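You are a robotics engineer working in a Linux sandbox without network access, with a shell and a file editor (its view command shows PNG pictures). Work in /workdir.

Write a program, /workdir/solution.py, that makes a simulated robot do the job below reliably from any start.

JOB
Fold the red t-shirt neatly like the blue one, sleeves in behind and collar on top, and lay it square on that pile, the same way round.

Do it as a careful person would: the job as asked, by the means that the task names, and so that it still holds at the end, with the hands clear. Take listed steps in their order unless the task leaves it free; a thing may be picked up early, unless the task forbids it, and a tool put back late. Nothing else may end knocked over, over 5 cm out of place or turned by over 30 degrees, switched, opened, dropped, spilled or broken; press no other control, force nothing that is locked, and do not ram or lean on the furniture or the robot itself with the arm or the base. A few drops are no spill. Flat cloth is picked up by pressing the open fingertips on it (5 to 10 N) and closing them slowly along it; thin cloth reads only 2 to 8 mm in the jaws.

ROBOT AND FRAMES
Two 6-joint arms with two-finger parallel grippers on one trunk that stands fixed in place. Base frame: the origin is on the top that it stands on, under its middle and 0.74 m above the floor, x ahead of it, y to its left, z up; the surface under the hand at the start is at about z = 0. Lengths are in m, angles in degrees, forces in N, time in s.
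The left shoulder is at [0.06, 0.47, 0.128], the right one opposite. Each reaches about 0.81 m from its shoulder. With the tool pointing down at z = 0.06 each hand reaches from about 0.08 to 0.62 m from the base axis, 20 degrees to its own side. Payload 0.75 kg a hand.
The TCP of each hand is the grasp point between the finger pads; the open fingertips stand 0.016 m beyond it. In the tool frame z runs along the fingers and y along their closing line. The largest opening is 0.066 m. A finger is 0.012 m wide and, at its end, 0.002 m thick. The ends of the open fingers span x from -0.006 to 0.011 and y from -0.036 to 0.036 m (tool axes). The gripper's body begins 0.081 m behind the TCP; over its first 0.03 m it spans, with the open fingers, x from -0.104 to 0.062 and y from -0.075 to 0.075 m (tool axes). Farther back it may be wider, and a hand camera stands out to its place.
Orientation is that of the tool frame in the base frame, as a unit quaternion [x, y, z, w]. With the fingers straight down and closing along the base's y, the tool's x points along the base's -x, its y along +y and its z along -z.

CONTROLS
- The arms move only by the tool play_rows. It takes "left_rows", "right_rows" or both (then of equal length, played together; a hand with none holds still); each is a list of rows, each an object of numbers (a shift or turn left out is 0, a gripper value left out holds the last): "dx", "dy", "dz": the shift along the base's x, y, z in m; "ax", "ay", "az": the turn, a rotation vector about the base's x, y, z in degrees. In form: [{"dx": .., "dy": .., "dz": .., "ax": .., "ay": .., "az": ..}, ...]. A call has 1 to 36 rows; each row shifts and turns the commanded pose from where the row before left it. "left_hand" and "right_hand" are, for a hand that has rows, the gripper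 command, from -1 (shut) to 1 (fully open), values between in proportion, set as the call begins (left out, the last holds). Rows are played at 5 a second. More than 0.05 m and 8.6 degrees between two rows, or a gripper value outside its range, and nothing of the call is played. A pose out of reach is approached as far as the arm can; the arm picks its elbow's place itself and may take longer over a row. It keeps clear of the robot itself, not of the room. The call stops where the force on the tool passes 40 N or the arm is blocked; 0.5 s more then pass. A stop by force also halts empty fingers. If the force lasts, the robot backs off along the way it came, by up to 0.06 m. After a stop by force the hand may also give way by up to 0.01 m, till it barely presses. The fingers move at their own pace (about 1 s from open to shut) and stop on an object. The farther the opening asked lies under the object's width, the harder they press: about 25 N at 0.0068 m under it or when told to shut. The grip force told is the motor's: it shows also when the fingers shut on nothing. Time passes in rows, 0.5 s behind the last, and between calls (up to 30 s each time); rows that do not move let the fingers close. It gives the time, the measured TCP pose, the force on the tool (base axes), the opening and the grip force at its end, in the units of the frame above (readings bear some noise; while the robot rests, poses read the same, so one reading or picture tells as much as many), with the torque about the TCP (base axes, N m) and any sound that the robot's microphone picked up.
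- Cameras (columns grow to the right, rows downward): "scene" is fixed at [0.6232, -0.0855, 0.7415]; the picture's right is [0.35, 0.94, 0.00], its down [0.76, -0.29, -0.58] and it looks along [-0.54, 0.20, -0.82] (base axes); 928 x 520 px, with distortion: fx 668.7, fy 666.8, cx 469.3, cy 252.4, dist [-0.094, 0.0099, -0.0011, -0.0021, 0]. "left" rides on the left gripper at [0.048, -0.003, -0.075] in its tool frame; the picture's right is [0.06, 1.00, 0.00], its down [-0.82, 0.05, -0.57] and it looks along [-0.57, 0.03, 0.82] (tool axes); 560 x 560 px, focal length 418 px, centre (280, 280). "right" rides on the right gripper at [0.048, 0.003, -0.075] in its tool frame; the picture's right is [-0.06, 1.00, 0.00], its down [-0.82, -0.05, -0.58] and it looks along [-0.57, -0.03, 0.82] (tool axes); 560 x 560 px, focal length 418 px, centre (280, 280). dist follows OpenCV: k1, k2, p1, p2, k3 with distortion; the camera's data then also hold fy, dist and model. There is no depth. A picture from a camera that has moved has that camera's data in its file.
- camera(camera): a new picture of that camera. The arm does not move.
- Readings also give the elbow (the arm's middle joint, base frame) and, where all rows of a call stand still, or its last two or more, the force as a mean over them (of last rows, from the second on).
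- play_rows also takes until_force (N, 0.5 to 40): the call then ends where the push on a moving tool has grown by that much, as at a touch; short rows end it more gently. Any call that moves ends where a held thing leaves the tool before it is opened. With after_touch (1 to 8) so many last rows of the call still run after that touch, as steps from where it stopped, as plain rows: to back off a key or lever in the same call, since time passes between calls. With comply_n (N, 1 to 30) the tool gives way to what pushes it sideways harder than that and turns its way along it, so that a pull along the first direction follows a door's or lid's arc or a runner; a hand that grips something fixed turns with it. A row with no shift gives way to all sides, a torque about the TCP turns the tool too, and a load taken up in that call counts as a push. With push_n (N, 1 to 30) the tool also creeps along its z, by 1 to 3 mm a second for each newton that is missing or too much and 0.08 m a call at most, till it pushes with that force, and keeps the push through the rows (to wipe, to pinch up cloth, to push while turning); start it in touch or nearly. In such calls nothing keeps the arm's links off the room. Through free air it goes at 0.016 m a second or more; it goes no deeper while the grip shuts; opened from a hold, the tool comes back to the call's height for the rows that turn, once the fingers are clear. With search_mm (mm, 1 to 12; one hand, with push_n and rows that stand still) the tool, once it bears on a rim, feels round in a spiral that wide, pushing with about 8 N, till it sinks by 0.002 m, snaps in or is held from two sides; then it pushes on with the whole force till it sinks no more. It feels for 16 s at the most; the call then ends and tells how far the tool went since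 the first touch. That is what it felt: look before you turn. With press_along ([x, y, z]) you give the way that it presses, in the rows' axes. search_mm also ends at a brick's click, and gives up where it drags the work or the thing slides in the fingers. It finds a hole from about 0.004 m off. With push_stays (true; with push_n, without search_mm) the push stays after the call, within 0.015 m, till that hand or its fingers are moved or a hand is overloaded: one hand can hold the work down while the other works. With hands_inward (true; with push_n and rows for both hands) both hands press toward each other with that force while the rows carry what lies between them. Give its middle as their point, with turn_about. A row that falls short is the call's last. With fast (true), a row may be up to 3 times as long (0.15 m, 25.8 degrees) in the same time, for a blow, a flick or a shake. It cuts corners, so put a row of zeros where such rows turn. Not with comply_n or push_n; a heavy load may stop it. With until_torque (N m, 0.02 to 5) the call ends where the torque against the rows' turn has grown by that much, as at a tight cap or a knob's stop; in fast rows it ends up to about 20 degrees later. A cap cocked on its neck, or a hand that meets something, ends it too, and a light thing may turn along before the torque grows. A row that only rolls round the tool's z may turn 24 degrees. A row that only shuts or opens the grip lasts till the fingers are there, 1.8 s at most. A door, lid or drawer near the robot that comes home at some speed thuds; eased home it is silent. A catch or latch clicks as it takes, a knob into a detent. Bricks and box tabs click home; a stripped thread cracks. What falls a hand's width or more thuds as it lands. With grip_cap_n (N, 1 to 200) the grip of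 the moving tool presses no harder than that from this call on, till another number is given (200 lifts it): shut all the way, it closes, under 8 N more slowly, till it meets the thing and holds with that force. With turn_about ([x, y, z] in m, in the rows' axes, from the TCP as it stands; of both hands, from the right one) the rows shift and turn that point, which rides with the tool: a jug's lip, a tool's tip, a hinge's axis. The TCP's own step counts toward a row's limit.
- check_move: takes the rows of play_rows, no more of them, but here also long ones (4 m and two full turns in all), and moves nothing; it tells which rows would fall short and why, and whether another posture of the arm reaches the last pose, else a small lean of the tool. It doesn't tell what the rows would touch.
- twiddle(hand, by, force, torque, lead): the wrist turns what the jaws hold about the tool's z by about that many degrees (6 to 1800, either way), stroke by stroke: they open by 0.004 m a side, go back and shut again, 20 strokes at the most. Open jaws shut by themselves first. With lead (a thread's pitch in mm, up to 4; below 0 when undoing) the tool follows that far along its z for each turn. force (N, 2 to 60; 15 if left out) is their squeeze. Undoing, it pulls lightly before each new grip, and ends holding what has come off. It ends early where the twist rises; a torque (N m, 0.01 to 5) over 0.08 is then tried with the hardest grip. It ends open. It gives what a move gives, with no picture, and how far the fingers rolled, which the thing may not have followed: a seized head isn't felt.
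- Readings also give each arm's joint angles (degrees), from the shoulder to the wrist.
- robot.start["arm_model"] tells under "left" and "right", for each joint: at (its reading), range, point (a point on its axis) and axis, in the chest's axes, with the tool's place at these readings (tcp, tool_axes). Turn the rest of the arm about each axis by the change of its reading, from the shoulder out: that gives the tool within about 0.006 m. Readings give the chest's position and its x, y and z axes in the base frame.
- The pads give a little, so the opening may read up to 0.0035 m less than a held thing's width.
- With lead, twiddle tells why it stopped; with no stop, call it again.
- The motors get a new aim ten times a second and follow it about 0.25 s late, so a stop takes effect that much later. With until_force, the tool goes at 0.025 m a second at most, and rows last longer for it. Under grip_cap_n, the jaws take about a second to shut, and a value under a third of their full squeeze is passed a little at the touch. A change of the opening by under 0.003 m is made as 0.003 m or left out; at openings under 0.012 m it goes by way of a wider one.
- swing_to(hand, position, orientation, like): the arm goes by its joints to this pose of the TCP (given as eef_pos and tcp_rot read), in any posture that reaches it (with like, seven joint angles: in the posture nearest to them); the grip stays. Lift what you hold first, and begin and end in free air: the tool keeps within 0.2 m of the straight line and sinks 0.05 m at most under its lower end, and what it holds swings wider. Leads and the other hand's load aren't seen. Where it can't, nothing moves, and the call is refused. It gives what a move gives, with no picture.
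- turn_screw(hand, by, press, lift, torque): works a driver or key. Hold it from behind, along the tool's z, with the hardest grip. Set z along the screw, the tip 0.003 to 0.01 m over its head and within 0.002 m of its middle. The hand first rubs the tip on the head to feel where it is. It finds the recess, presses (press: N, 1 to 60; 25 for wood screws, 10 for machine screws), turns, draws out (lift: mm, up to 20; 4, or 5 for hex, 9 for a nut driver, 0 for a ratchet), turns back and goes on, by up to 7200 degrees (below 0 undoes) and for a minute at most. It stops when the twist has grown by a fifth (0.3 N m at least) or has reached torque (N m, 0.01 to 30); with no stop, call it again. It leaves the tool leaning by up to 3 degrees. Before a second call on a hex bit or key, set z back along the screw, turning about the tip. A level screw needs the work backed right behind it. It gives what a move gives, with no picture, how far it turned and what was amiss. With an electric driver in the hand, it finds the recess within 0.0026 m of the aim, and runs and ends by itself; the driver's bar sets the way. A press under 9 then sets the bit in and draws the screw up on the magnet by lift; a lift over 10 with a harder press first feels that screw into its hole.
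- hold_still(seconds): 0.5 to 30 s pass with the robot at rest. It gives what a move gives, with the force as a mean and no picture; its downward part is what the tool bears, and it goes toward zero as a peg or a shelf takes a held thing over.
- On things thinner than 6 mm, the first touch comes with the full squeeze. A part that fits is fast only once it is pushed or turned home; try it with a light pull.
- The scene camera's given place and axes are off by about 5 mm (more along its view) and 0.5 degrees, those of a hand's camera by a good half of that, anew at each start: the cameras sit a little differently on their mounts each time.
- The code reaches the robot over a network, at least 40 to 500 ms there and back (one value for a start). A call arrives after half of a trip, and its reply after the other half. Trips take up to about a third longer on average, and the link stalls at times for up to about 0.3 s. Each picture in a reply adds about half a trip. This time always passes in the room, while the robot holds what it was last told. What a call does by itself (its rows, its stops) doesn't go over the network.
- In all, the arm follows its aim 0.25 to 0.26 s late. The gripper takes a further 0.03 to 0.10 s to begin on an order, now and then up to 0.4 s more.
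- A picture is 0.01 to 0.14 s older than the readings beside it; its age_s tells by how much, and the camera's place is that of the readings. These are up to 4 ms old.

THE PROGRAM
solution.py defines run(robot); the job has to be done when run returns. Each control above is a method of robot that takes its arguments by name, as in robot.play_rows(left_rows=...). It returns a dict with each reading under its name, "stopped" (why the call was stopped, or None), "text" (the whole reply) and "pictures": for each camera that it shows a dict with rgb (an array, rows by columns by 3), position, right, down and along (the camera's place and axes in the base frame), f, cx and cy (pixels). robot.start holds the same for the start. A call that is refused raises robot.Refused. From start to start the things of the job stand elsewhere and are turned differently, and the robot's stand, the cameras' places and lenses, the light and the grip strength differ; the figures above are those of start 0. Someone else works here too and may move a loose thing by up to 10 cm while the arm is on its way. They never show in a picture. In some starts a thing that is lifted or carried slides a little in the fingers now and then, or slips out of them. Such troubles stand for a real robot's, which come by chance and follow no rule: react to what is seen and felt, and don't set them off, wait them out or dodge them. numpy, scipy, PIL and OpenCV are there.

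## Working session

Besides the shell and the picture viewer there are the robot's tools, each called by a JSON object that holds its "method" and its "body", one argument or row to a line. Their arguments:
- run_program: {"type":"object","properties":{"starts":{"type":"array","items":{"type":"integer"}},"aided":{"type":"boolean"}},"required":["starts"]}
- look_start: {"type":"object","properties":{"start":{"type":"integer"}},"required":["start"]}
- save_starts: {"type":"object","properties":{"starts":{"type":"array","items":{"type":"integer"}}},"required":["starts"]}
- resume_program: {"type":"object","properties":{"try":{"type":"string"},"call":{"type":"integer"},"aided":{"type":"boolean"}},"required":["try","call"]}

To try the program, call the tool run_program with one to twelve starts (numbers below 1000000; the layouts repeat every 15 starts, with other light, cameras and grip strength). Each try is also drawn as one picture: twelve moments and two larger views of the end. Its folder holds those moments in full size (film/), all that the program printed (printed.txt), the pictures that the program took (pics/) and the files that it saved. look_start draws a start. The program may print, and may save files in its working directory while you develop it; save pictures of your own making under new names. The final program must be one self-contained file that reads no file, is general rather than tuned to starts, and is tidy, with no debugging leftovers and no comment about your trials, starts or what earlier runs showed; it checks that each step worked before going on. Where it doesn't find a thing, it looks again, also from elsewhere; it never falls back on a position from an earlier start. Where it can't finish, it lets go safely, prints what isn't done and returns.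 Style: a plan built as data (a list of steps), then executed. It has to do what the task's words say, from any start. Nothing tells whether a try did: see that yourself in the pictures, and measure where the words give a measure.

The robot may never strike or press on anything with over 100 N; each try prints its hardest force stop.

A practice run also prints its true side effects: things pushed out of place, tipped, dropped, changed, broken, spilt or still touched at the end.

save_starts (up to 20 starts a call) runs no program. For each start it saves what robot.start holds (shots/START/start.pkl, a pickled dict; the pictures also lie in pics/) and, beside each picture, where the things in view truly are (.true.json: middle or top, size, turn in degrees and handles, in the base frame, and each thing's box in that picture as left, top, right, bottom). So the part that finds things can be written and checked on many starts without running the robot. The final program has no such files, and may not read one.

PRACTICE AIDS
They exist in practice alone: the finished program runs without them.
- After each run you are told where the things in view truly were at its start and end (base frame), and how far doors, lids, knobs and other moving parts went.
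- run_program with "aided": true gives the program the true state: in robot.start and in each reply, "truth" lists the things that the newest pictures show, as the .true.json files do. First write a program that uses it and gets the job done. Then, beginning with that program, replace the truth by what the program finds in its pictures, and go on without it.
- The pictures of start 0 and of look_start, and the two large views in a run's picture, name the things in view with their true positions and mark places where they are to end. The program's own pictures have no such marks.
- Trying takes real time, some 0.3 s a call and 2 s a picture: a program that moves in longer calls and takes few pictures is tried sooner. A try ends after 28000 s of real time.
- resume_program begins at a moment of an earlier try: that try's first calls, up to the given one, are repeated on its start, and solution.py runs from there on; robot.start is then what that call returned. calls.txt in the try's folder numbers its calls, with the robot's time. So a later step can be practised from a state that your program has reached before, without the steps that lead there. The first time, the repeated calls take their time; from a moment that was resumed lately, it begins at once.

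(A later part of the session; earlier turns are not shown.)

View /workdir/pics/m.png

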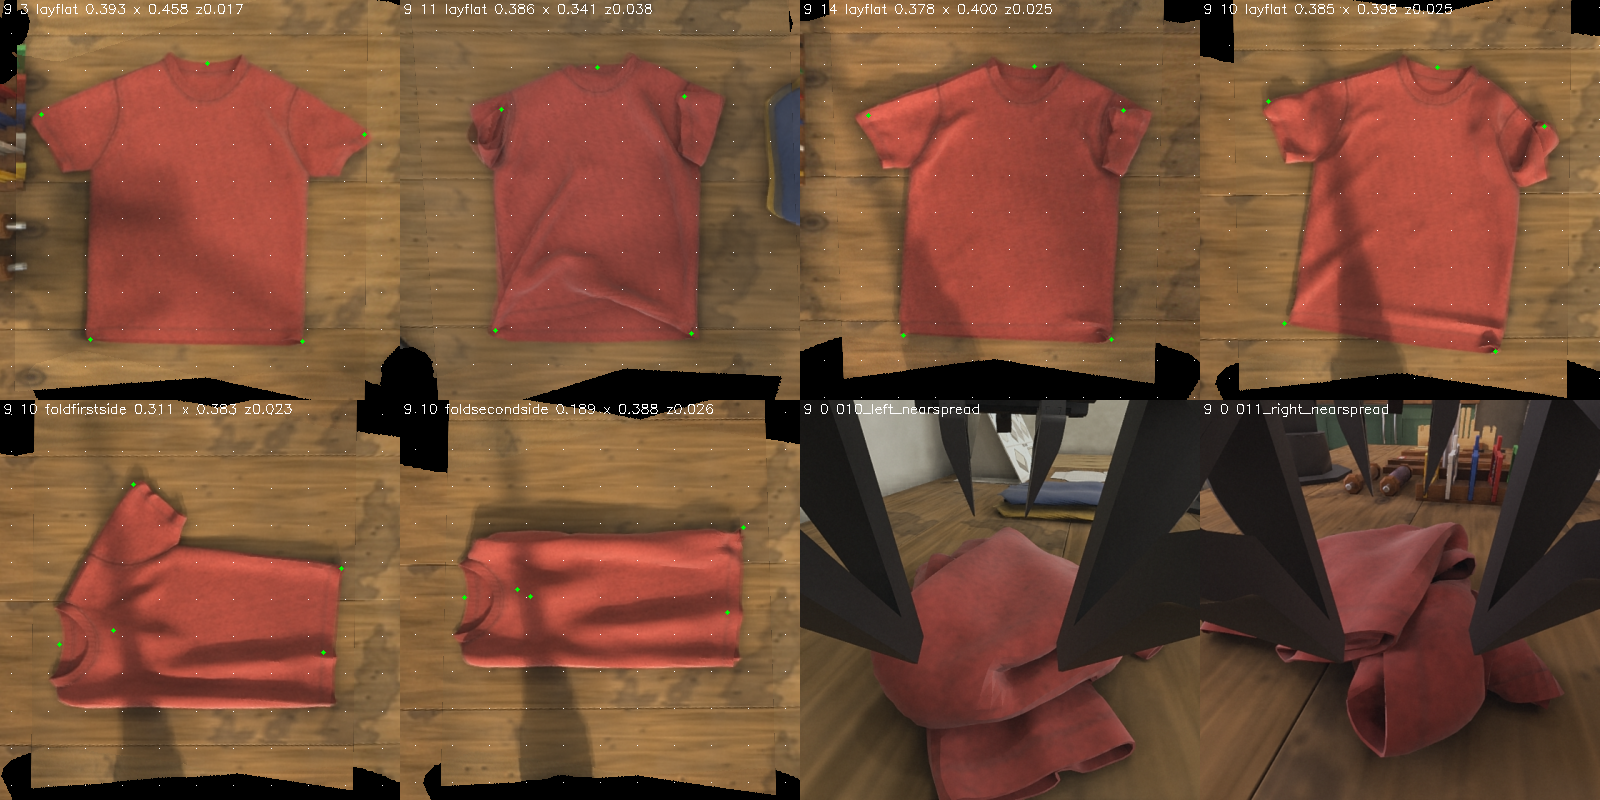

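```bash
cd /workdir; wc -l src/* dev/*.py; cat src/a_geometry.py src/b_vision.py
```

```text
  128 src/a_geometry.py
  176 src/b_vision.py
   68 src/c_shape.py
  127 src/d_arms.py
  335 src/e_job.py
  110 dev/base.py
   48 dev/base0.py
    6 dev/build.py
   11 dev/col.py
   22 dev/exp.py
   17 dev/exp2.py
   50 dev/fake.py
   39 dev/hook.py
   24 dev/lib.py
   15 dev/mont.py
   16 dev/raw.py
  143 dev/steps.py
   16 dev/t1.py
    9 dev/t2.py
   13 dev/t3.py
    9 dev/t4.py
   18 dev/t5.py
   33 dev/top.py
   35 dev/vis0.py
 1468 total
"""Spreads the red t-shirt, folds it like the blue one and lays it on that pile."""
import collections
import itertools

import cv2
import numpy as np
from scipy.optimize import least_squares
from scipy.spatial import cKDTree
from scipy.spatial.transform import Rotation


class Trouble(Exception):
    """A step did not have the result that it should have."""


# ---------------------------------------------------------------- plane geometry

X, Y = np.eye(2)


def unit(v):
    return np.asarray(v, float) / (np.linalg.norm(v) + 1e-12)


def heading(v):
    return np.degrees(np.arctan2(v[1], v[0]))


def way(angle):
    return np.array([np.cos(np.radians(angle)), np.sin(np.radians(angle))])


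def turned(v, angle):
    return np.asarray(v, float) @ np.array([way(angle), way(angle + 90)])


def wrap(angle, period=360):
    return (angle + period / 2) % period - period / 2


# ---------------------------------------------------------------- the arms
# A pose is [x, y, z, yaw, lean x, lean y]. At yaw 0 the jaws close along y;
# the lean, in degrees from straight down, is the way that the fingers point.

HANDS = ("left", "right")
SIDE = {"left": 1, "right": -1}
SHOULDER = {hand: np.array([0.06, 0.47 * SIDE[hand], 0.128]) for hand in HANDS}
UPPER_ARM, FOREARM, WRIST_TO_TCP, TCP_TO_TIP = 0.306, 0.3, 0.2, 0.016
WIDE_OPEN, TRUNK_RADIUS = 0.066, 0.04
DOWN = Rotation.from_quat([0, 1, 0, 0])
GRIPPER_BALLS = np.array([
    (0, 0, -0.02, 0.015), (0, 0, -0.055, 0.028), (0, 0.055, -0.09, 0.028), (0, -0.055, -0.09, 0.028),
    (0, 0, -0.1, 0.038), (-0.078, 0, -0.1, 0.034), (0.048, 0, -0.085, 0.018),
    (0, 0, -0.15, 0.038), (0, 0, -0.2, 0.042)])


def leaning(lean):
    return Rotation.from_rotvec([lean[1], -lean[0], 0], degrees=True)


def attitude(pose):
    return leaning(pose[4:]) * Rotation.from_euler("z", pose[3], degrees=True) * DOWN


def as_pose(hand, position, rotation):
    along = rotation.apply([0, 0, 1])
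    lean = unit(along[:2]) * np.degrees(np.arccos(np.clip(-along[2], -1, 1)))
    yaw = heading((leaning(lean).inv() * rotation).apply([-1, 0, 0]))
    out = heading(position - WRIST_TO_TCP * along - SHOULDER[hand])
    return np.r_[position, out + wrap(yaw - out), lean]


def shifted(pose, across=(0, 0), up=0.0):
    return pose + np.r_[across, up, 0, 0, 0]


def posture(hand, pose):
    """Wrist and elbow as seen from the shoulder, and the wrist's pitch and roll."""
    rotation = attitude(pose)
    wrist = pose[:3] - rotation.apply([0, 0, WRIST_TO_TCP]) - SHOULDER[hand]
    out = heading(wrist)
    span = np.clip(np.linalg.norm(wrist), 0.05, UPPER_ARM + FOREARM - 1e-6)
    slope = np.arctan2(np.hypot(*wrist[:2]), wrist[2])
    slope += np.arccos((FOREARM ** 2 + span ** 2 - UPPER_ARM ** 2) / (2 * FOREARM * span))
    forearm = Rotation.from_euler("ZY", [np.radians(out), slope])
    _, pitch, roll = (forearm.inv() * rotation).as_euler("ZYZ", degrees=True)
    roll = out - pose[3] + wrap(roll - out + pose[3])
    return wrist, wrist - forearm.apply([0, 0, FOREARM]), pitch, roll


def strain(hand, pose):
    """1 where the pose lies too far out for the arm, -1 where too near, else 0."""
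    wrist, _, pitch, _ = posture(hand, pose)
    if np.linalg.norm(wrist) > 0.586 or pitch > 118:
        return 1
    return -1 if np.hypot(*wrist[:2]) < (0.23 if wrist[2] < 0.25 else 0.1) else 0


def meets_trunk(pose):
    centres = pose[:3] + attitude(pose).apply(GRIPPER_BALLS[:, :3])
    return (np.hypot(*centres[:, :2].T) - GRIPPER_BALLS[:, 3]).min() < TRUNK_RADIUS


def within_reach(hand, pose):
    """The pose, leant and rolled as little as the arm needs to get there."""
    pose = np.array(pose, float)
    out = unit(pose[:2] - SHOULDER[hand][:2])
    for _ in range(90):
        need = strain(hand, pose) * out - meets_trunk(pose) * X
        if not need.any():
            break
        pose[4:] += need
    roll = posture(hand, pose)[3]
    pose[3] += roll - np.clip(roll, -165, 165)
    return pose


def arm_balls(hand, pose):
    """Centres and radii of balls that cover the gripper and the forearm."""
    wrist, elbow, _, _ = posture(hand, pose)
    forearm = SHOULDER[hand] + np.linspace(wrist, elbow, 7)[1:]
    centres = np.vstack([pose[:3] + attitude(pose).apply(GRIPPER_BALLS[:, :3]), forearm])
    return centres, np.r_[GRIPPER_BALLS[:, 3], [0.04] * len(forearm)]


def gap_between(poses):
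    (a, ra), (b, rb) = (arm_balls(hand, poses[hand]) for hand in HANDS)
    return (np.linalg.norm(a[:, None] - b, axis=2) - ra[:, None] - rb).min()
# ---------------------------------------------------------------- pictures

class Grid:
    """A level raster in the base frame: rows run along x, columns along y."""

    def __init__(self, low, high, cell):
        self.low, self.cell = np.array(low, float), cell
        self.shape = tuple(np.round((np.array(high) - self.low) / cell).astype(int))
        self.xy = self.low + cell * np.moveaxis(np.indices(self.shape), 0, -1)

    def place(self, index):
        return self.low + self.cell * np.asarray(index)

    def sample(self, image, xy):
        index = np.round((np.asarray(xy) - self.low) / self.cell).astype(int)
        index = np.clip(index, 0, np.array(self.shape) - 1)
        return image[index[..., 0], index[..., 1]]


TABLE = Grid((0.0, -0.85), (0.75, 0.85), 0.002)


def blur(image, sigma):
    return cv2.GaussianBlur(np.asarray(image, np.float32), (0, 0), sigma)


def morph(mask, operation, radius):
    disc = cv2.getStructuringElement(cv2.MORPH_ELLIPSE, (2 * radius + 1,) * 2)
    return cv2.morphologyEx(mask.astype(np.uint8), operation, disc) > 0


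def blur_within(image, mask, sigma):
    return blur(image * mask, sigma) / (blur(mask, sigma) + 1e-6)


def finger_zone(shape, opening):
    """The part of a hand camera's picture in which its own fingers can show."""
    zone = np.zeros(shape, np.uint8)
    rim = np.array([(-600, 330), (160, 125), (195, 240), (85, 560), (-600, 560)], float)
    rim[:, 0] += (WIDE_OPEN - opening) / 2 * np.array([0, 4300, 4500, 11000, 0])
    for outline in (rim, rim * (-1, 1) + (560, 0)):
        cv2.fillPoly(zone, [np.round(outline * shape[0] / 560).astype(np.int32)], 1)
    return zone > 0


class View:
    """A picture, its colour classes and its camera, whose pose can be corrected."""

    def __init__(self, picture, tcp=None, opening=WIDE_OPEN):
        self.rgb = np.asarray(picture["rgb"], np.float32)
        self.position = np.array(picture["position"], float)
        self.axes = np.array([picture[key] for key in ("right", "down", "along")], float)
        self.focal = np.array([picture["f"], picture.get("fy") or picture["f"]])
        self.centre = np.array([picture["cx"], picture["cy"]])
        self.lens = np.array([0] * 5 if picture.get("dist") is None else picture["dist"][:5], float)
        self.fix = np.zeros(6)
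        fingers = np.zeros(self.rgb.shape[:2], bool)
        if tcp is None:
            self.pivot, self.doubt = self.position, np.repeat([np.radians(0.3), 0.004], 3)
        else:
            self.pivot, self.doubt = np.array(tcp, float), np.repeat([np.radians(3), 0.005], 3)
            fingers = finger_zone(fingers.shape, opening)
        self.light = np.log(self.rgb.mean(2) + 4)
        red, green, blue = np.moveaxis(np.log(blur(self.rgb, 1.2) + 4), 2, 0)
        warm, yellow = red - green, green - blue
        brown = ~fingers & (warm > 0.1) & (warm < 0.45) & (yellow > 0.2) & (yellow < 0.7)
        if brown.mean() > 0.02:  # the table top serves as the white balance
            warm, yellow = warm - np.median(warm[brown]) + 0.25, yellow - np.median(yellow[brown]) + 0.39
        red = (warm - yellow > 0.22) & (warm > 0.42) & (yellow < 0.32)
        wood = (abs(warm - 0.25) < 0.13) & (abs(yellow - 0.39) < 0.19)
        blue = (yellow < 0) & (warm + yellow < -0.06)
        self.clear = ~morph(morph(fingers & ~(red | wood | blue), cv2.MORPH_OPEN, 6), cv2.MORPH_DILATE, 6)
        self.red, self.wood, self.blue = (mask & self.clear for mask in (red, wood, blue))

    def camera(self, fix=None):
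        fix = self.fix if fix is None else fix
        turn = Rotation.from_rotvec(fix[:3])
        return self.pivot + turn.apply(self.position - self.pivot) + fix[3:], turn.apply(self.axes)

    def distort(self, p):
        k1, k2, p1, p2, k3 = self.lens
        x, y = p[..., 0], p[..., 1]
        r = np.minimum(x * x + y * y, 2)
        gain = 1 + r * (k1 + r * (k2 + r * k3))
        return np.stack([x * gain + 2 * p1 * x * y + p2 * (r + 2 * x * x),
                         y * gain + 2 * p2 * x * y + p1 * (r + 2 * y * y)], -1)

    def pixels(self, xy, z=0.0):
        position, axes = self.camera()
        seen = (np.asarray(xy) - position[:2]) @ axes[:, :2].T + (z - position[2]) * axes[:, 2]
        flat = np.clip(seen[..., :2] / np.maximum(seen[..., 2:], 1e-6), -3, 3)
        return self.centre + self.focal * (self.distort(flat) if self.lens.any() else flat)

    def ground(self, pixels, z=0.0, fix=None):
        position, axes = self.camera(fix)
        flat = bent = (np.asarray(pixels, float) - self.centre) / self.focal
        for _ in range(5 if self.lens.any() else 0):
            flat = flat + bent - self.distort(flat)
        rays = flat @ axes[:2] + axes[2]
        return position[:2] + rays[..., :2] * (z - position[2]) / np.minimum(rays[..., 2:], -1e-3)

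    def aim(self):
        """The place on the table that shows where there is the most room between the fingers."""
        row = int(0.66 * len(self.clear))
        return self.ground((np.flatnonzero(self.clear[row]).mean(), row))

    def from_above(self, layers, grid=TABLE, z=0.0):
        """The named layers as seen on the level plane at height z."""
        where = self.pixels(grid.xy, z).astype(np.float32)
        images = []
        for layer in (getattr(self, name) for name in layers):
            image = cv2.remap(layer.astype(np.float32), where, None, cv2.INTER_LINEAR)
            images.append(image > 0.5 if layer.dtype == bool else image)
        return images

    def grain(self):
        """The pattern of the bare table top, zero elsewhere."""
        light, wood = self.from_above(("light", "wood"))
        wood = morph(morph(wood, cv2.MORPH_CLOSE, 2), cv2.MORPH_ERODE, 5)
        return np.tanh((blur_within(light, wood, 1.2) - blur_within(light, wood, 6)) / 0.08) * wood


def matches(a, b, search, size):
    """Places that show the same patch of table in two grain pictures."""
    a, b = (np.pad(image, search) for image in (a, b))
    found = []
    for i, j in itertools.product(*(range(search, n - search - size, size // 2) for n in a.shape)):
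        patch = a[i:i + size, j:j + size]
        window = b[i - search:i + size + search, j - search:j + size + search]
        if min(np.count_nonzero(patch), np.count_nonzero(window)) < 0.6 * size ** 2:
            continue
        energy = cv2.matchTemplate(window ** 2, (patch != 0).astype(np.float32), cv2.TM_CCORR)
        own = (patch ** 2).sum()
        score = cv2.matchTemplate(window, patch, cv2.TM_CCORR) / np.sqrt(own * np.maximum(energy, own / 4))
        _, best, _, (c, r) = cv2.minMaxLoc(score)
        if best < 0.5 or not (0 < r < 2 * search and 0 < c < 2 * search):
            continue
        before, after = np.array([score[r - 1, c], score[r, c - 1]]), np.array([score[r + 1, c], score[r, c + 1]])
        sharpness = 2 * best - before - after
        if sharpness.min() > 0.015:
            here = np.array([i, j]) - search + (size - 1) / 2
            found.append((here, here + (r, c) - search + (after - before) / (2 * sharpness)))
    if len(found) < 6:
        return None
    here, there = (TABLE.place(side) for side in zip(*found))
    _, agree = cv2.estimateAffine2D(here, there, ransacReprojThreshold=0.003 + search * 0.0001)
    agree = agree.ravel() > 0
    return (here[agree], there[agree]) if agree.sum() >= 6 else None


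def register(views, chart=None):
    """Corrects the cameras so that their pictures of the table agree with each other and the chart."""
    doubt = np.array([view.doubt for view in views])
    ties = []

    def misfit(x):
        fixes = x.reshape(-1, 6) * doubt
        parts = [x]
        for i, here, j, there in ties:
            gap = views[i].ground(here, fix=fixes[i])
            gap -= views[j].ground(there, fix=fixes[j]) if j < len(views) else there
            parts.append(np.arcsinh(gap.ravel() / 0.001) / 2)
        return np.concatenate(parts)

    for search, size in ((55, 56), (16, 48), (6, 40)):
        grains = [view.grain() for view in views] + ([] if chart is None else [chart])
        ties.clear()
        for i, j in itertools.combinations(range(len(grains)), 2):
            pairs = matches(grains[i], grains[j], search, size)
            if pairs:
                ties.append((i, views[i].pixels(pairs[0]), j, views[j].pixels(pairs[1]) if j < len(views) else pairs[1]))
        if ties:
            first = (np.array([view.fix for view in views]) / doubt).ravel()
            for view, fix in zip(views, least_squares(misfit, first, method="lm").x.reshape(-1, 6) * doubt):
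                view.fix = fix
    return [sum(len(tie[1]) for tie in ties if k in (tie[0], tie[2])) for k in range(len(views))]
```

```bash
cd /workdir; cat src/c_shape.py src/d_arms.py
```

```text
class Shape:
    """The largest patch of one colour that all the views show on a level plane."""

    def __init__(self, views, colour, z):
        self.views, self.colour, self.z = views, colour, z
        coloured, clear = np.swapaxes([view.from_above((colour, "clear"), z=z) for view in views], 0, 1)
        mask = morph(morph(clear.any(0) & (coloured | ~clear).all(0), cv2.MORPH_CLOSE, 1), cv2.MORPH_OPEN, 1)
        rims = cv2.findContours(mask.astype(np.uint8), cv2.RETR_EXTERNAL, cv2.CHAIN_APPROX_NONE)[0]
        rim = max(rims, key=cv2.contourArea, default=np.zeros((1, 1, 2), np.int32))
        self.mask = cv2.drawContours(np.zeros(TABLE.shape, np.uint8), [rim], 0, 1, cv2.FILLED) > 0
        self.outline = TABLE.place(rim[:, 0, ::-1])
        self.area = self.mask.sum() * TABLE.cell ** 2
        self.middle = TABLE.xy[self.mask].mean(0)
        self.found = self.area > 0.008
        self.unseen = TABLE.xy[morph(self.mask, cv2.MORPH_DILATE, 2) & ~clear.any(0)]
        self.whole = self.found and not len(self.unseen)

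    def farthest(self, direction):
        return self.outline[np.argmax(self.outline @ direction)]

    def rim_from(self, start, direction):
        """Where a ray from inside last leaves the shape."""
        ray = start + np.arange(0, 0.5, 0.001)[:, None] * direction
        return ray[max(np.flatnonzero(TABLE.sample(self.mask, ray)), default=0)]

    def edge(self, start, outward, half_length):
        """A straight stretch of the outline: its middle, outward normal and unevenness."""
        across = turned(outward, 90)
        stations = np.linspace(-half_length, half_length, 25)
        depth = np.array([(self.rim_from(start + across * s, outward) - start) @ outward for s in stations])
        slope = np.median((depth[12:] - depth[:13]) / half_length)
        level = depth - slope * stations
        return start + outward * np.median(level), unit(outward - slope * across), np.ptp(level)

    def inside_tip(self, tip, depth):
        """The point that lies so far inside a tip of the outline."""
        cells = TABLE.xy[self.mask]
        return tip + depth * unit(cells[np.linalg.norm(cells - tip, axis=1) < 0.035].mean(0) - tip)

    def box(self, near):
        """The tightest rectangle: its middle, its axis nearest to a direction, its length and width."""
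        angles = heading(near) + np.arange(-45, 45, 0.5)
        along = way(min(angles, key=lambda angle: np.ptp(turned(self.outline, -angle), axis=0).prod()))
        local = turned(self.outline, -heading(along))
        return turned((local.min(0) + local.max(0)) / 2, heading(along)), along, *(np.ptp(local, axis=0) + TABLE.cell)

    def collar(self, up, spine):
        """The lowest point of a front neckline's seam on the line up from spine, and how clearly the seam shows."""
        grid = Grid(self.outline.min(0) - 0.01, self.outline.max(0) + 0.01, 0.001)
        allowed = TABLE.sample(self.mask, grid.xy + up * 0.027) & ~TABLE.sample(self.mask, grid.xy + up * 0.07)
        allowed &= abs((grid.xy - spine) @ turned(up, 90)) < 0.04
        best = (self.middle, 0.0)
        for view in self.views:
            light, cloth = view.from_above(("light", self.colour), grid, self.z)
            cloth = morph(morph(cloth, cv2.MORPH_CLOSE, 3) & TABLE.sample(self.mask, grid.xy), cv2.MORPH_ERODE, 4)
            if not cloth.any():
                continue
            dark = blur_within(light, cloth, 3) - blur_within(light, cloth, 1.2)
            dark = np.tanh(dark / (3 * np.median(abs(dark[cloth])) + 1e-6)).astype(np.float32) * cloth
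            for radius, swing in itertools.product((0.046, 0.052, 0.058, 0.064), (-10, 0, 10)):
                arc = (turned(up, swing) - way(heading(up) + swing + np.linspace(-60, 60, 200)).T) * radius
                kernel = np.zeros((141, 141), np.float32)
                np.add.at(kernel, tuple(np.round(70 + arc / grid.cell).astype(int).T), 1 / len(arc))
                score = cv2.filter2D(dark, -1, kernel, borderType=cv2.BORDER_CONSTANT) * allowed
                if score.max() > best[1]:
                    apex = grid.place(np.unravel_index(score.argmax(), score.shape))
                    best = (apex + (turned(up, swing) - up) * radius, score.max())
        return best
# ---------------------------------------------------------------- moving

def pinch_pose(hand, spot, yaw, slant=0.0, floor=0.0):
    """The reachable pose, jaws level, that has the fingertips on a spot of the table."""
    options = itertools.product(range(-60, 61, 5), range(-45, 46, 3))
    for twist, lean in sorted(options, key=lambda option: 3 * abs(option[0]) + abs(option[1] - slant)):
        ahead = way(yaw + twist)
        tip = TCP_TO_TIP * np.sin(np.radians(lean)) - 0.002
        pose = np.r_[spot - ahead * tip, floor + TCP_TO_TIP, yaw + twist, ahead * lean]
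        if not (strain(hand, pose) or strain(hand, shifted(pose, up=0.05)) or meets_trunk(pose)):
            return pose
    raise Trouble("the cloth is out of reach")


def yaws_for(hand, spot, closing):
    """The yaws, within the wrist's roll, at which the jaws close along that heading."""
    out = heading(spot - SHOULDER[hand][:2])
    nearest = wrap(closing + 90 - out, 180)
    return [out + roll for roll in (nearest, nearest - 180, nearest + 180) if abs(roll) < 160]


def view_pose(hand, target, both):
    """A high pose whose camera sees the target between the open fingers."""
    out = unit(target - SHOULDER[hand][:2])
    place = np.r_[SHOULDER[hand][:2] + 0.4 * out, 0.48 if both else 0.44]
    if both:
        place[1] = SIDE[hand] * max(SIDE[hand] * place[1], 0.07)
    sight = unit(np.r_[target, -0.09] - place)
    below = np.r_[SIDE[hand] * Y if both else -out, 0]
    below = unit(below - sight * (below @ sight))
    return as_pose(hand, place, Rotation.align_vectors([sight, below], [[-0.74, 0, 0.672], [-0.672, 0, -0.74]])[0])


def kept_apart(poses, gap=0.02):
    """The poses, within reach and with the wrists leant away from each other as needed."""
    poses = {hand: within_reach(hand, pose) for hand, pose in poses.items()}
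    for _ in range(25):
        if len(poses) < 2 or gap_between(poses) > gap:
            break
        across = unit(poses["left"][:2] - poses["right"][:2])
        poses = {hand: within_reach(hand, poses[hand] - np.r_[0, 0, 0, 0, 2 * SIDE[hand] * across]) for hand in HANDS}
    return poses


def subdivided(route, step, turn):
    """The route with enough poses between for the given shift and turn a row."""
    fine = route[:1]
    for start, end in zip(route, route[1:]):
        change = {hand: end[hand] - start[hand] for hand in start}
        count = int(np.ceil(max(max(np.linalg.norm(c[:3]) / step, (abs(c[3]) + np.linalg.norm(c[4:])) / turn, 1)
                                for c in change.values())))
        fine += [{hand: start[hand] + change[hand] * (k + 1) / count for hand in start} for k in range(count)]
    return fine


class Arms:
    """Plays routes, which are lists of {hand: pose}."""

    def __init__(self, robot):
        self.robot, self.reading = robot, robot.start

    def pose(self, hand):
        return as_pose(hand, np.array(self.reading[hand + "_eef_pos"]), Rotation.from_quat(self.reading[hand + "_tcp_rot"]))

    def moved(self, hands, across=(0, 0), up=0.0):
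        return {hand: shifted(self.pose(hand), across, up) for hand in hands}

    def raised(self, hands, z):
        return {hand: shifted(self.pose(hand), up=max(0, z - self.pose(hand)[2])) for hand in hands}

    def holds(self, hand):
        return 0.001 < self.reading[hand + "_width"] < 0.018

    def view(self, camera, picture=None):
        picture = picture or self.robot.camera(camera=camera)["pictures"][camera]
        if camera not in HANDS:
            return View(picture)
        return View(picture, self.reading[camera + "_eef_pos"], self.reading[camera + "_width"])

    def play(self, route, step=0.045, turn=8, opening=None, pause=0, **options):
        hands = list(route[0])
        route = [{hand: self.pose(hand) for hand in hands}] + [kept_apart(poses, 0.01) for poses in route]
        route = route[:1] + [kept_apart(poses, 0.01) for poses in subdivided(route, step, turn)[1:]]
        limit = 3 if options.get("fast") else 1
        route = subdivided(route, 0.049 * limit, 8.5 * limit) + route[-1:] * pause
        for first in range(0, len(route) - 1, 36):
            part, call = route[first:first + 37], dict(options)
            for hand in hands:
                call[hand + "_rows"] = [self.row(a[hand], b[hand]) for a, b in zip(part, part[1:])]
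                if opening is not None:
                    call[hand + "_hand"] = 2 * opening / WIDE_OPEN - 1
            self.reading = self.robot.play_rows(**call)
            if self.reading["stopped"]:
                raise Trouble(self.reading["stopped"])
            if any(np.linalg.norm(self.pose(hand)[:3] - part[-1][hand][:3]) > 0.06 for hand in hands):
                raise Trouble("a hand did not get where it was sent")

    @staticmethod
    def row(start, end):
        turn = (attitude(end) * attitude(start).inv()).as_rotvec(degrees=True)
        return dict(zip(("dx", "dy", "dz", "ax", "ay", "az"), np.r_[end[:3] - start[:3], turn].tolist()))

    def hover(self, grasps, opening):
        above = [{hand: shifted(pose, up=z) for hand, pose in grasps.items()} for z in (0.16, 0.06)]
        self.play([self.raised(grasps, 0.15), kept_apart(above[0])], step=0.06, turn=14, opening=opening, fast=True)
        self.play(above[1:], step=0.035)

    def press(self, grasps, push):
        """Sets the fingertips down and pushes till they sink no more."""
        def heights():
            return np.array([self.pose(hand)[2] - pose[2] for hand, pose in grasps.items()])

        self.play([{hand: shifted(pose, up=0.008) for hand, pose in grasps.items()}], step=0.02)
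        for _ in range(4):
            before = heights()
            self.play([self.moved(grasps)], pause=2, push_n=push, press_along=[0, 0, -1])
            if np.all((heights() < 0.004) | (before - heights() < 0.003)):
                break

    def pinch(self, grasps, push=6):
        self.press(grasps, push)
        self.play([self.moved(grasps)], opening=0)

    def let_go(self, hands, ahead, opening=0.02):
        """Opens a little and wipes the pinched ridge flat on the way out."""
        self.play([self.moved(hands)], opening=opening)
        self.play([self.moved(hands, ahead * 0.03, 0.012), self.moved(hands, ahead * 0.05, 0.08)])
```

```bash
cd /workdir; cat src/e_job.py
```

```text
# ---------------------------------------------------------------- the job

SLEEVE_SPAN = 0.45      # the most that two hands stretch the shirt
INSET = 0.018           # from an edge of the cloth to a pinch
PILE_HEIGHT = 0.041
MEETING = np.array([0.305, -0.12])  # where both hands reach all of the pile
PARKED = {hand: np.array([0.33, 0.3 * SIDE[hand], 0.35, 0, 10, 0]) for hand in HANDS}
COLLAR_SHOWS = 0.52     # seam score from which a front neckline counts as seen


Pile = collections.namedtuple("Pile", "middle up length width")


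def expect(condition, complaint):
    if not condition:
        raise Trouble(complaint)


def station(middle, z, spin=0.0, tilt=(0, 0), span=None, inward=10, keep=False):
    """Where two hands hold the line between their pinches; with keep, inward adds to the lean at the pinch."""
    return dict(middle=np.array(middle, float), z=z, spin=spin, tilt=np.array(tilt, float), span=span, inward=inward, keep=keep)


def line_poses(spots, grasps, at):
    line = spots["left"] - spots["right"]
    along, span = turned(unit(line), at["spin"]), at["span"] or np.linalg.norm(line)
    return {hand: np.r_[at["middle"] + SIDE[hand] * along * span / 2, at["z"], grasps[hand][3] + at["spin"],
                        at["tilt"] - SIDE[hand] * along * at["inward"] + at["keep"] * along * (grasps[hand][4:] @ unit(line))]
            for hand in HANDS}


def choose_grasps(spots, stations, inward, floor=0.0):
    """Pinches across the line between two spots that leave the wrists the most room on the way."""
    along = unit(spots["left"] - spots["right"])
    options = []
    for yaws in itertools.product(*(yaws_for(hand, spots[hand], heading(along) + 90) for hand in HANDS)):
        for lean in range(inward, 46, 3):
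            grasps = {hand: pinch_pose(hand, spots[hand], yaw, -SIDE[hand] * lean * (along @ way(yaw)), floor)
                      for hand, yaw in zip(HANDS, yaws)}
            if gap_between(grasps) > 0.015:
                route = [grasps] + [line_poses(spots, grasps, at) for at in stations]
                rolls = np.abs([[posture(hand, poses[hand])[3] for hand in HANDS] for poses in route]).max(0)
                if rolls.max() < 185:
                    options.append((rolls.sum() + 20 * np.maximum(rolls - 155, 0).sum() + 3 * lean, grasps))
                break
    expect(options, "there is no room for both hands")
    return min(options, key=lambda option: option[0])[1]


class Job:
    """What is known about the table, and the steps that work on the shirt."""

    def __init__(self, robot):
        self.arms = Arms(robot)
        self.grain, self.cover = np.zeros((2, *TABLE.shape), np.float32)
        self.squint = collections.defaultdict(lambda: np.zeros(2))  # how far a camera looks beside its aim
        self.shirt = self.pile = None
        self.bench = np.array([0.34, 0.0])  # the middle of the free part of the table
        self.up = X                         # from the hem to the collar
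        self.folded_side = -X               # from the shirt's middle to the first side fold

    # ------------------------------------------------------------ looking

    def park(self, hands):
        hands = [hand for hand in hands if np.linalg.norm((self.arms.pose(hand) - PARKED[hand])[:3]) > 0.05]
        if hands:
            self.arms.play([self.arms.raised(hands, 0.2), {hand: PARKED[hand] for hand in hands}], step=0.07, turn=16, fast=True)

    def chart(self):
        return self.grain / np.maximum(self.cover, 1) if self.cover.any() else None

    def views_of(self, target, hands=HANDS, scene=False):
        self.park([hand for hand in HANDS if hand not in hands])
        poses = {hand: view_pose(hand, target - self.squint[hand, len(hands)], len(hands) == 2) for hand in hands}
        self.arms.play([self.arms.raised(hands, 0.15), poses], step=0.07, turn=16, opening=WIDE_OPEN, fast=True)
        views = [self.arms.view(camera) for camera in (*hands, *["scene"] * scene)]
        for view, ties in zip(views, register(views, self.chart())):
            if ties >= 20:
                grain = view.grain() * (self.cover < 4)
                self.grain += grain
                self.cover += grain != 0
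        for hand, view in zip(hands, views):
            self.squint[hand, len(hands)] = np.clip(self.squint[hand, len(hands)] + view.aim() - target, -0.08, 0.08)
        return views[:len(hands)]

    def find(self, colour, z, places, hands=HANDS, scene=False):
        """Looks at the places in turn, and aims anew until all of the patch has been seen."""
        for target in places:
            views = []
            for _ in range(4):
                if len(hands) == 2:
                    target = np.clip(target, (0.2, -0.3), (0.5, 0.3))
                views += self.views_of(target, hands, scene)
                shape = Shape(views, colour, z)
                if shape.whole or not shape.found:
                    break
                hidden = shape.unseen[np.argmax(np.linalg.norm(shape.unseen - shape.middle, axis=1))]
                target = shape.middle + 0.4 * (hidden - shape.middle)
            if shape.found:
                break
        return shape

    def look(self, target, scene=False):
        self.shirt = self.find("red", 0.005, [target] + [self.bench + y * Y for y in (0, -0.3, 0.3)], scene=scene)
        expect(self.shirt.found, "the red shirt is not to be seen")
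        return self.shirt

    def look_at_pile(self, guess):
        hand = "left" if guess[1] > 0 else "right"
        elsewhere = [np.array([0.4, y * SIDE[hand]]) for y in (0.3, 0.6, 0.1)]
        blue = self.find("blue", PILE_HEIGHT - 0.01, [guess] + elsewhere, [hand])
        expect(blue.whole and blue.area > 0.02, "the blue shirt is not to be seen")
        middle, along, _, _ = blue.box(X)
        up = max((turned(along, angle) for angle in (0, 90, 180, 270)), key=lambda up: blue.collar(up, middle)[1])
        self.pile = Pile(*blue.box(up))
        return blue.views

    def survey(self):
        first = [self.arms.view(camera, picture) for camera, picture in self.arms.robot.start["pictures"].items()]
        red = max((Shape([view], "red", 0.02) for view in first), key=lambda shape: shape.area)
        views = self.look(red.middle if red.found else self.bench, scene=True).views
        blue = max((Shape([view], "blue", PILE_HEIGHT) for view in views), key=lambda shape: shape.area)
        views = views + self.look_at_pile(blue.middle if blue.found else np.array([0.4, -0.4]))
        bare = np.any([np.any(view.from_above(("wood", "red")), axis=0) for view in views], axis=0)
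        things = TABLE.xy[morph(~bare, cv2.MORPH_OPEN, 4) & (abs(TABLE.xy[..., 0] - 0.36) < 0.17)][:, 1]
        y = self.shirt.middle[1]
        self.room = things[things < y - 0.1].max(initial=-0.6), things[things > y + 0.1].min(initial=0.6)
        self.bench = np.array([0.34, np.clip(-0.04 if self.room[0] < -0.26 else 0.04, self.room[0] + 0.25, self.room[1] - 0.255)])

    # ------------------------------------------------------------ two-handed carrying

    def take(self, grasps, opening, push=6):
        self.arms.hover(grasps, opening)
        for hand in grasps:
            self.arms.view(hand)
        self.arms.pinch(grasps, push)
        expect(all(map(self.arms.holds, grasps)), "a pinch caught no cloth")

    def carry(self, spots, legs, ahead, opening=0.036, inward=0, release=0.02, push=6, step=0.04):
        """Pinches two spots, takes them along the legs' stations and lets go."""
        grasps = choose_grasps(spots, [at for leg in legs for at in leg], inward)
        self.take(grasps, opening, push)
        for leg in legs:
            route = [kept_apart(line_poses(spots, grasps, at)) for at in leg]
            self.arms.play(route, step=step, pause=2 if leg[-1]["z"] > 0.2 else 0)
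            expect(all(map(self.arms.holds, HANDS)), "the cloth slipped out")
        self.arms.let_go(HANDS, ahead, release)

    # ------------------------------------------------------------ steps

    def spread(self):
        """Takes the two tips that lie farthest apart, stretches the shirt and draws it out on the table."""
        shirt, y = Shape(self.shirt.views, "red", 0.012), self.bench[1]
        lines = shirt.outline[:, None] - shirt.outline
        ends = np.unravel_index(np.argmax(np.linalg.norm(lines, axis=2) + 0.15 * lines[..., 1]), lines.shape[:2])
        spots = {hand: shirt.inside_tip(shirt.outline[end], 0.018) for hand, end in zip(HANDS, ends)}
        spin = 90 - heading(lines[ends])
        lift = [station(sum(spots.values()) / 2, 0.12, inward=24), station((0.45, y), 0.33, spin, span=0.3, inward=30),
                station((0.5, y), 0.32, spin, span=SLEEVE_SPAN, inward=30)]
        lay = [station((x, y), z, spin, span=SLEEVE_SPAN - 0.005, inward=30) for x, z in ((0.48, 0.28), (0.28, 0.08), (0.21, 0.03))]
        self.carry(spots, [lift, lay], 0 * X, opening=0.045, inward=24, release=0.04)
        self.up = -X
        self.look(self.bench)

    def hem(self):
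        """The middle of the hem, the way up the shirt from there, and the body's width."""
        shirt = self.shirt
        middle, down, uneven = shirt.edge(shirt.middle, -self.up, 0.09)
        sides = [shirt.edge(middle - down * 0.08, turned(down, angle), 0.05) for angle in (90, -90)]
        across = unit(sides[0][1] - sides[1][1])
        width = (sides[0][0] - sides[1][0]) @ across
        note("hem", middle, down, uneven, width, [side[1:] for side in sides])
        expect(max(uneven, sides[0][2], sides[1][2]) < 0.02 and 0.24 < width < 0.32, "the hem does not lie straight")
        along = turned(down, 90)
        return middle + along * (((sides[0][0] + sides[1][0]) / 2 - middle) @ across), -down, width

    def lay_flat(self):
        """Hangs the shirt from its hem corners and lays it out with the collar ahead."""
        middle, up, width = self.hem()
        y, across = self.bench[1], turned(up, 90) * np.sign(up[0])
        spots = {hand: self.shirt.rim_from(middle + up * 0.015, SIDE[hand] * across) - SIDE[hand] * across * 0.014
                 for hand in HANDS}
        spin, span = 90 - heading(across), np.linalg.norm(spots["left"] - spots["right"]) - 0.004
        lift = [station(middle + up * 0.03, 0.08), station((0.36, y), 0.27, span=span),
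                station((0.45, y), 0.4, spin, span=span), station((0.54, y), 0.4, spin, span=span)]
        lay = [station((x, y), z, spin, tilt * X, span) for x, z, tilt in ((0.51, 0.36, 0), (0.21, 0.07, 20), (0.15, 0.022, 30))]
        self.carry(spots, [lift, lay], -X, inward=12)
        self.up = X
        self.look(self.bench)

    def fold_line(self, inside, up):
        """The two spots to pinch on the lengthwise line through a point."""
        return self.shirt.rim_from(inside, -up) + up * (INSET + 0.004), self.shirt.rim_from(inside, up) - up * INSET

    def fold_first_side(self):
        """Hangs the shirt from one fold line, turns it crosswise and lays it with that side underneath."""
        middle, up, _ = self.hem()
        collar, clarity = self.shirt.collar(up, middle)
        note("collar", collar, clarity)
        expect(clarity > COLLAR_SHOWS, "the front of the collar does not show")
        up = unit(collar - middle)
        hands = HANDS if self.bench[1] < 0 else HANDS[::-1]
        side = turned(up, 90 * SIDE[hands[0]])
        low, high = self.fold_line((middle + collar) / 2 + side * (self.pile.width / 2 - 0.016), up)
        spots = dict(zip(hands, (high, low)))
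        spin = wrap(90 - heading(spots["left"] - spots["right"]))
        ahead = X * np.sign(turned(side, spin)[0])
        start, centre = (low + high) / 2, np.array([self.bench[0], np.interp(self.bench[1], (-0.16, -0.1, -0.01, 0.01, 0.1, 0.16), (-0.115, -0.06, -0.05, 0.05, 0.06, 0.115))])
        end = centre + ahead * 0.13
        lift = [station(start - side * 0.02, 0.08), station((start + centre * X) / 2, 0.3),
                station(centre * (1, 0.5), 0.38, spin * 0.3), station(centre, 0.38, spin * 0.65),
                station(centre - ahead * 0.1, 0.38, spin), station(end - ahead * 0.33, 0.37, spin)]
        lay = [station(end - ahead * 0.31, 0.33, spin), station(end - ahead * 0.06, 0.07, spin, -15 * ahead),
               station(end, 0.022, spin, -15 * ahead)]
        self.carry(spots, [lift, lay], ahead)
        self.up, self.folded_side = turned(up, spin), ahead
        self.look(end - ahead * 0.13)

    def fold_second_side(self):
        """Swings the other fold line up over the first fold and back, so that its side slides underneath."""
        shirt = self.shirt
        edge, outward, uneven = shirt.edge(shirt.box(X)[0], self.folded_side, 0.12)
        up, ahead = turned(outward, 90) * np.sign(turned(outward, 90) @ self.up), -outward
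        collar, clarity = shirt.collar(up, edge + ahead * self.pile.width / 2)
        note("side1", edge, outward, uneven, (collar - edge) @ ahead, clarity)
        half, first_half = self.pile.width / 2, (collar - edge) @ ahead
        radius, drag, tilt = first_half + half + 0.003, np.clip(2 * (half - first_half) - 0.008, 0.02, 0.04), 30
        ends = sorted(self.fold_line(edge + ahead * radius, up), key=lambda spot: -spot[1])
        hinge = sum(ends) / 2 - ahead * radius

        def swung(angle, slack, shift=0.0, tilt=0):
            out, z = way(angle) * (radius - slack)
            return station(hinge + ahead * (out + shift), 0.02 + z, tilt=-ahead * tilt)

        lift = [swung(20, 0.016), swung(40, 0.018), swung(60, 0.016), swung(85, 0.005)]
        lay = [swung(60, 0.01, 0, tilt / 2), swung(40, 0.01, 0, tilt), swung(20, 0.012, drag * 0.2, tilt), swung(1, 0.014, drag, 15)]
        self.carry(dict(zip(HANDS, ends)), [lift, lay], ahead, inward=9, step=0.032)
        self.up = up
        self.look(hinge + ahead * radius / 2)

    def hang_and_lay(self, spots, spine, up, floor, opening):
        """Hangs the shirt from two pinches on its cross fold and lays it, collar on top, with that fold at spine."""
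        start, spin = sum(spots.values()) / 2, wrap(heading(up) + 90 - heading(spots["left"] - spots["right"]))
        tuck = dict(inward=VAR.get("tuck2" if floor else "tuck", 8), keep=True)
        top = 0.235 + floor
        lift = [station(start, top, **tuck), station((start + spine + up * 0.2) / 2, top, spin / 2, **tuck),
                station(spine + up * 0.21, top, spin, **tuck)]
        lay = [station(spine + up * ahead, floor + z, spin, up * tilt, **tuck)
               for ahead, z, tilt in ((0.19, 0.195, 0), (0.065, 0.075, 20), (0.007, 0.028, 20))]
        self.carry(spots, [lift, lay], -up, opening=opening, push=8, step=0.035, release=0.025)
        self.up = up

    def fold_across(self):
        middle, up, length, width = self.shirt.box(self.up)
        collar, clarity = self.shirt.collar(up, middle)
        note('strip', middle, up, length, width, 'collar off', (collar - middle) @ turned(up, 90), clarity)
        crease = middle + up * (length / 2 - self.pile.length - 0.006)
        spots = {hand: self.shirt.rim_from(crease, side) - side * VAR.get("inset", 0.033)
                 for hand, side in zip(HANDS, (turned(up, 90), turned(up, -90)))}
        spine = np.array([0.3, self.bench[1] / 2])
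        self.hang_and_lay(spots, spine, X, 0.0, VAR.get("op", 0.06))
        self.look(spine + 0.1 * X)
        note("packet", *self.shirt.box(X))

    def slide_aside(self):
        """Presses on the folded shirt and slides it beyond the place where the pile is to stand."""
        hand, (middle, up, length, _) = "right", self.shirt.box(X)
        goal = np.array([MEETING[0] + self.pile.length / 2 + 0.035 + length / 2, -0.09])
        spot, spin = middle + unit(goal - middle) * 0.045, -heading(up)
        shift = goal + turned(spot - middle, spin) - spot
        first, *route = (pinch_pose(hand, spot + shift * part, spin * (part - 1)) for part in np.linspace(0, 1, 5))
        self.park(["left"])
        self.arms.hover({hand: first}, WIDE_OPEN)
        self.arms.press({hand: first}, 5)
        height = self.arms.pose(hand)[2] - first[2]
        self.arms.play([{hand: shifted(pose, up=height)} for pose in route], step=0.02, push_n=5, press_along=[0, 0, -1])
        self.look(goal)

    def push_pile(self, pile, goal, up):
        """Slides the pile by its lowest shirt, with open fingers that run just above the table."""
        gap = goal - pile.middle
        quarter = round(heading(turned(gap, -heading(pile.up))) / 90)
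        ahead, behind = turned(pile.up, 90 * quarter), (pile.length, pile.width)[quarter % 2] / 2 + 0.014
        travel, aside = turned(gap, -heading(ahead))
        course = turned((1, np.clip(aside / travel, -0.35, 0.35)), heading(ahead))
        spin = np.clip(wrap(heading(up) - heading(pile.up)), -100 * travel, 100 * travel)
        hand = "right"

        def pusher(part, back=0.0):
            spot = pile.middle + course * travel * part - turned(course * behind + ahead * back, spin * part)
            return pinch_pose(hand, spot, heading(ahead) + spin * part, 24)

        first = pusher(0, 0.018)
        self.arms.hover({hand: first}, WIDE_OPEN)
        self.arms.press({hand: first}, 2)
        height = min(self.arms.pose(hand)[2] - first[2], 0.006) + 0.005
        parts = np.r_[0, np.arange(0.04, travel - 0.02, 0.13) / travel, 1]
        for part in parts:
            self.arms.play([{hand: shifted(pusher(part), up=height)}], step=0.02)
        self.arms.play([self.arms.moved([hand], -ahead * 0.025, 0.01), self.arms.moved([hand], -ahead * 0.04, 0.1)])

    def fetch_pile(self):
        self.look_at_pile(self.pile.middle)
        self.home = self.pile
        for _ in range(3):
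            self.push_pile(self.pile, MEETING, X)
            self.look_at_pile(MEETING)
            note("pile", self.pile)
            if np.linalg.norm(self.pile.middle - MEETING) < 0.025:
                break

    def on_pile(self, guess):
        self.shirt = self.find("red", PILE_HEIGHT + 0.012, [guess], ["right"])
        return Pile(*self.shirt.box(self.pile.up))

    def lay_on_pile(self):
        middle, up, _, _ = self.shirt.box(X)
        spine, down, _ = self.shirt.edge(middle, -up, 0.06)
        opening, deep = VAR.get("op2", 0.045), VAR.get("deep", 0.035)
        spots = {hand: self.shirt.rim_from(spine - down * 0.03, side) - side * VAR.get("inset2", 0.033) + down * (0.03 - deep + opening / 2)
                 for hand, side in zip(HANDS, (turned(down, -90), turned(down, 90)))}
        self.hang_and_lay(spots, self.pile.middle - self.pile.up * self.pile.length / 2, self.pile.up, PILE_HEIGHT, opening)
        self.park(HANDS)
        top = self.on_pile(self.pile.middle)
        note("laid", top.middle - self.pile.middle, heading(top.up) - heading(self.pile.up), top.length, top.width, self.shirt.area / top.length / top.width)

    def return_pile(self):
        pile = self.pile
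        for _ in range(3):
            self.push_pile(pile, self.home.middle, self.home.up)
            top = self.on_pile(self.home.middle)
            pile = pile._replace(middle=top.middle, up=top.up)
            note("back", pile.middle - self.home.middle)
            if np.linalg.norm(pile.middle - self.home.middle) < 0.02:
                break
```

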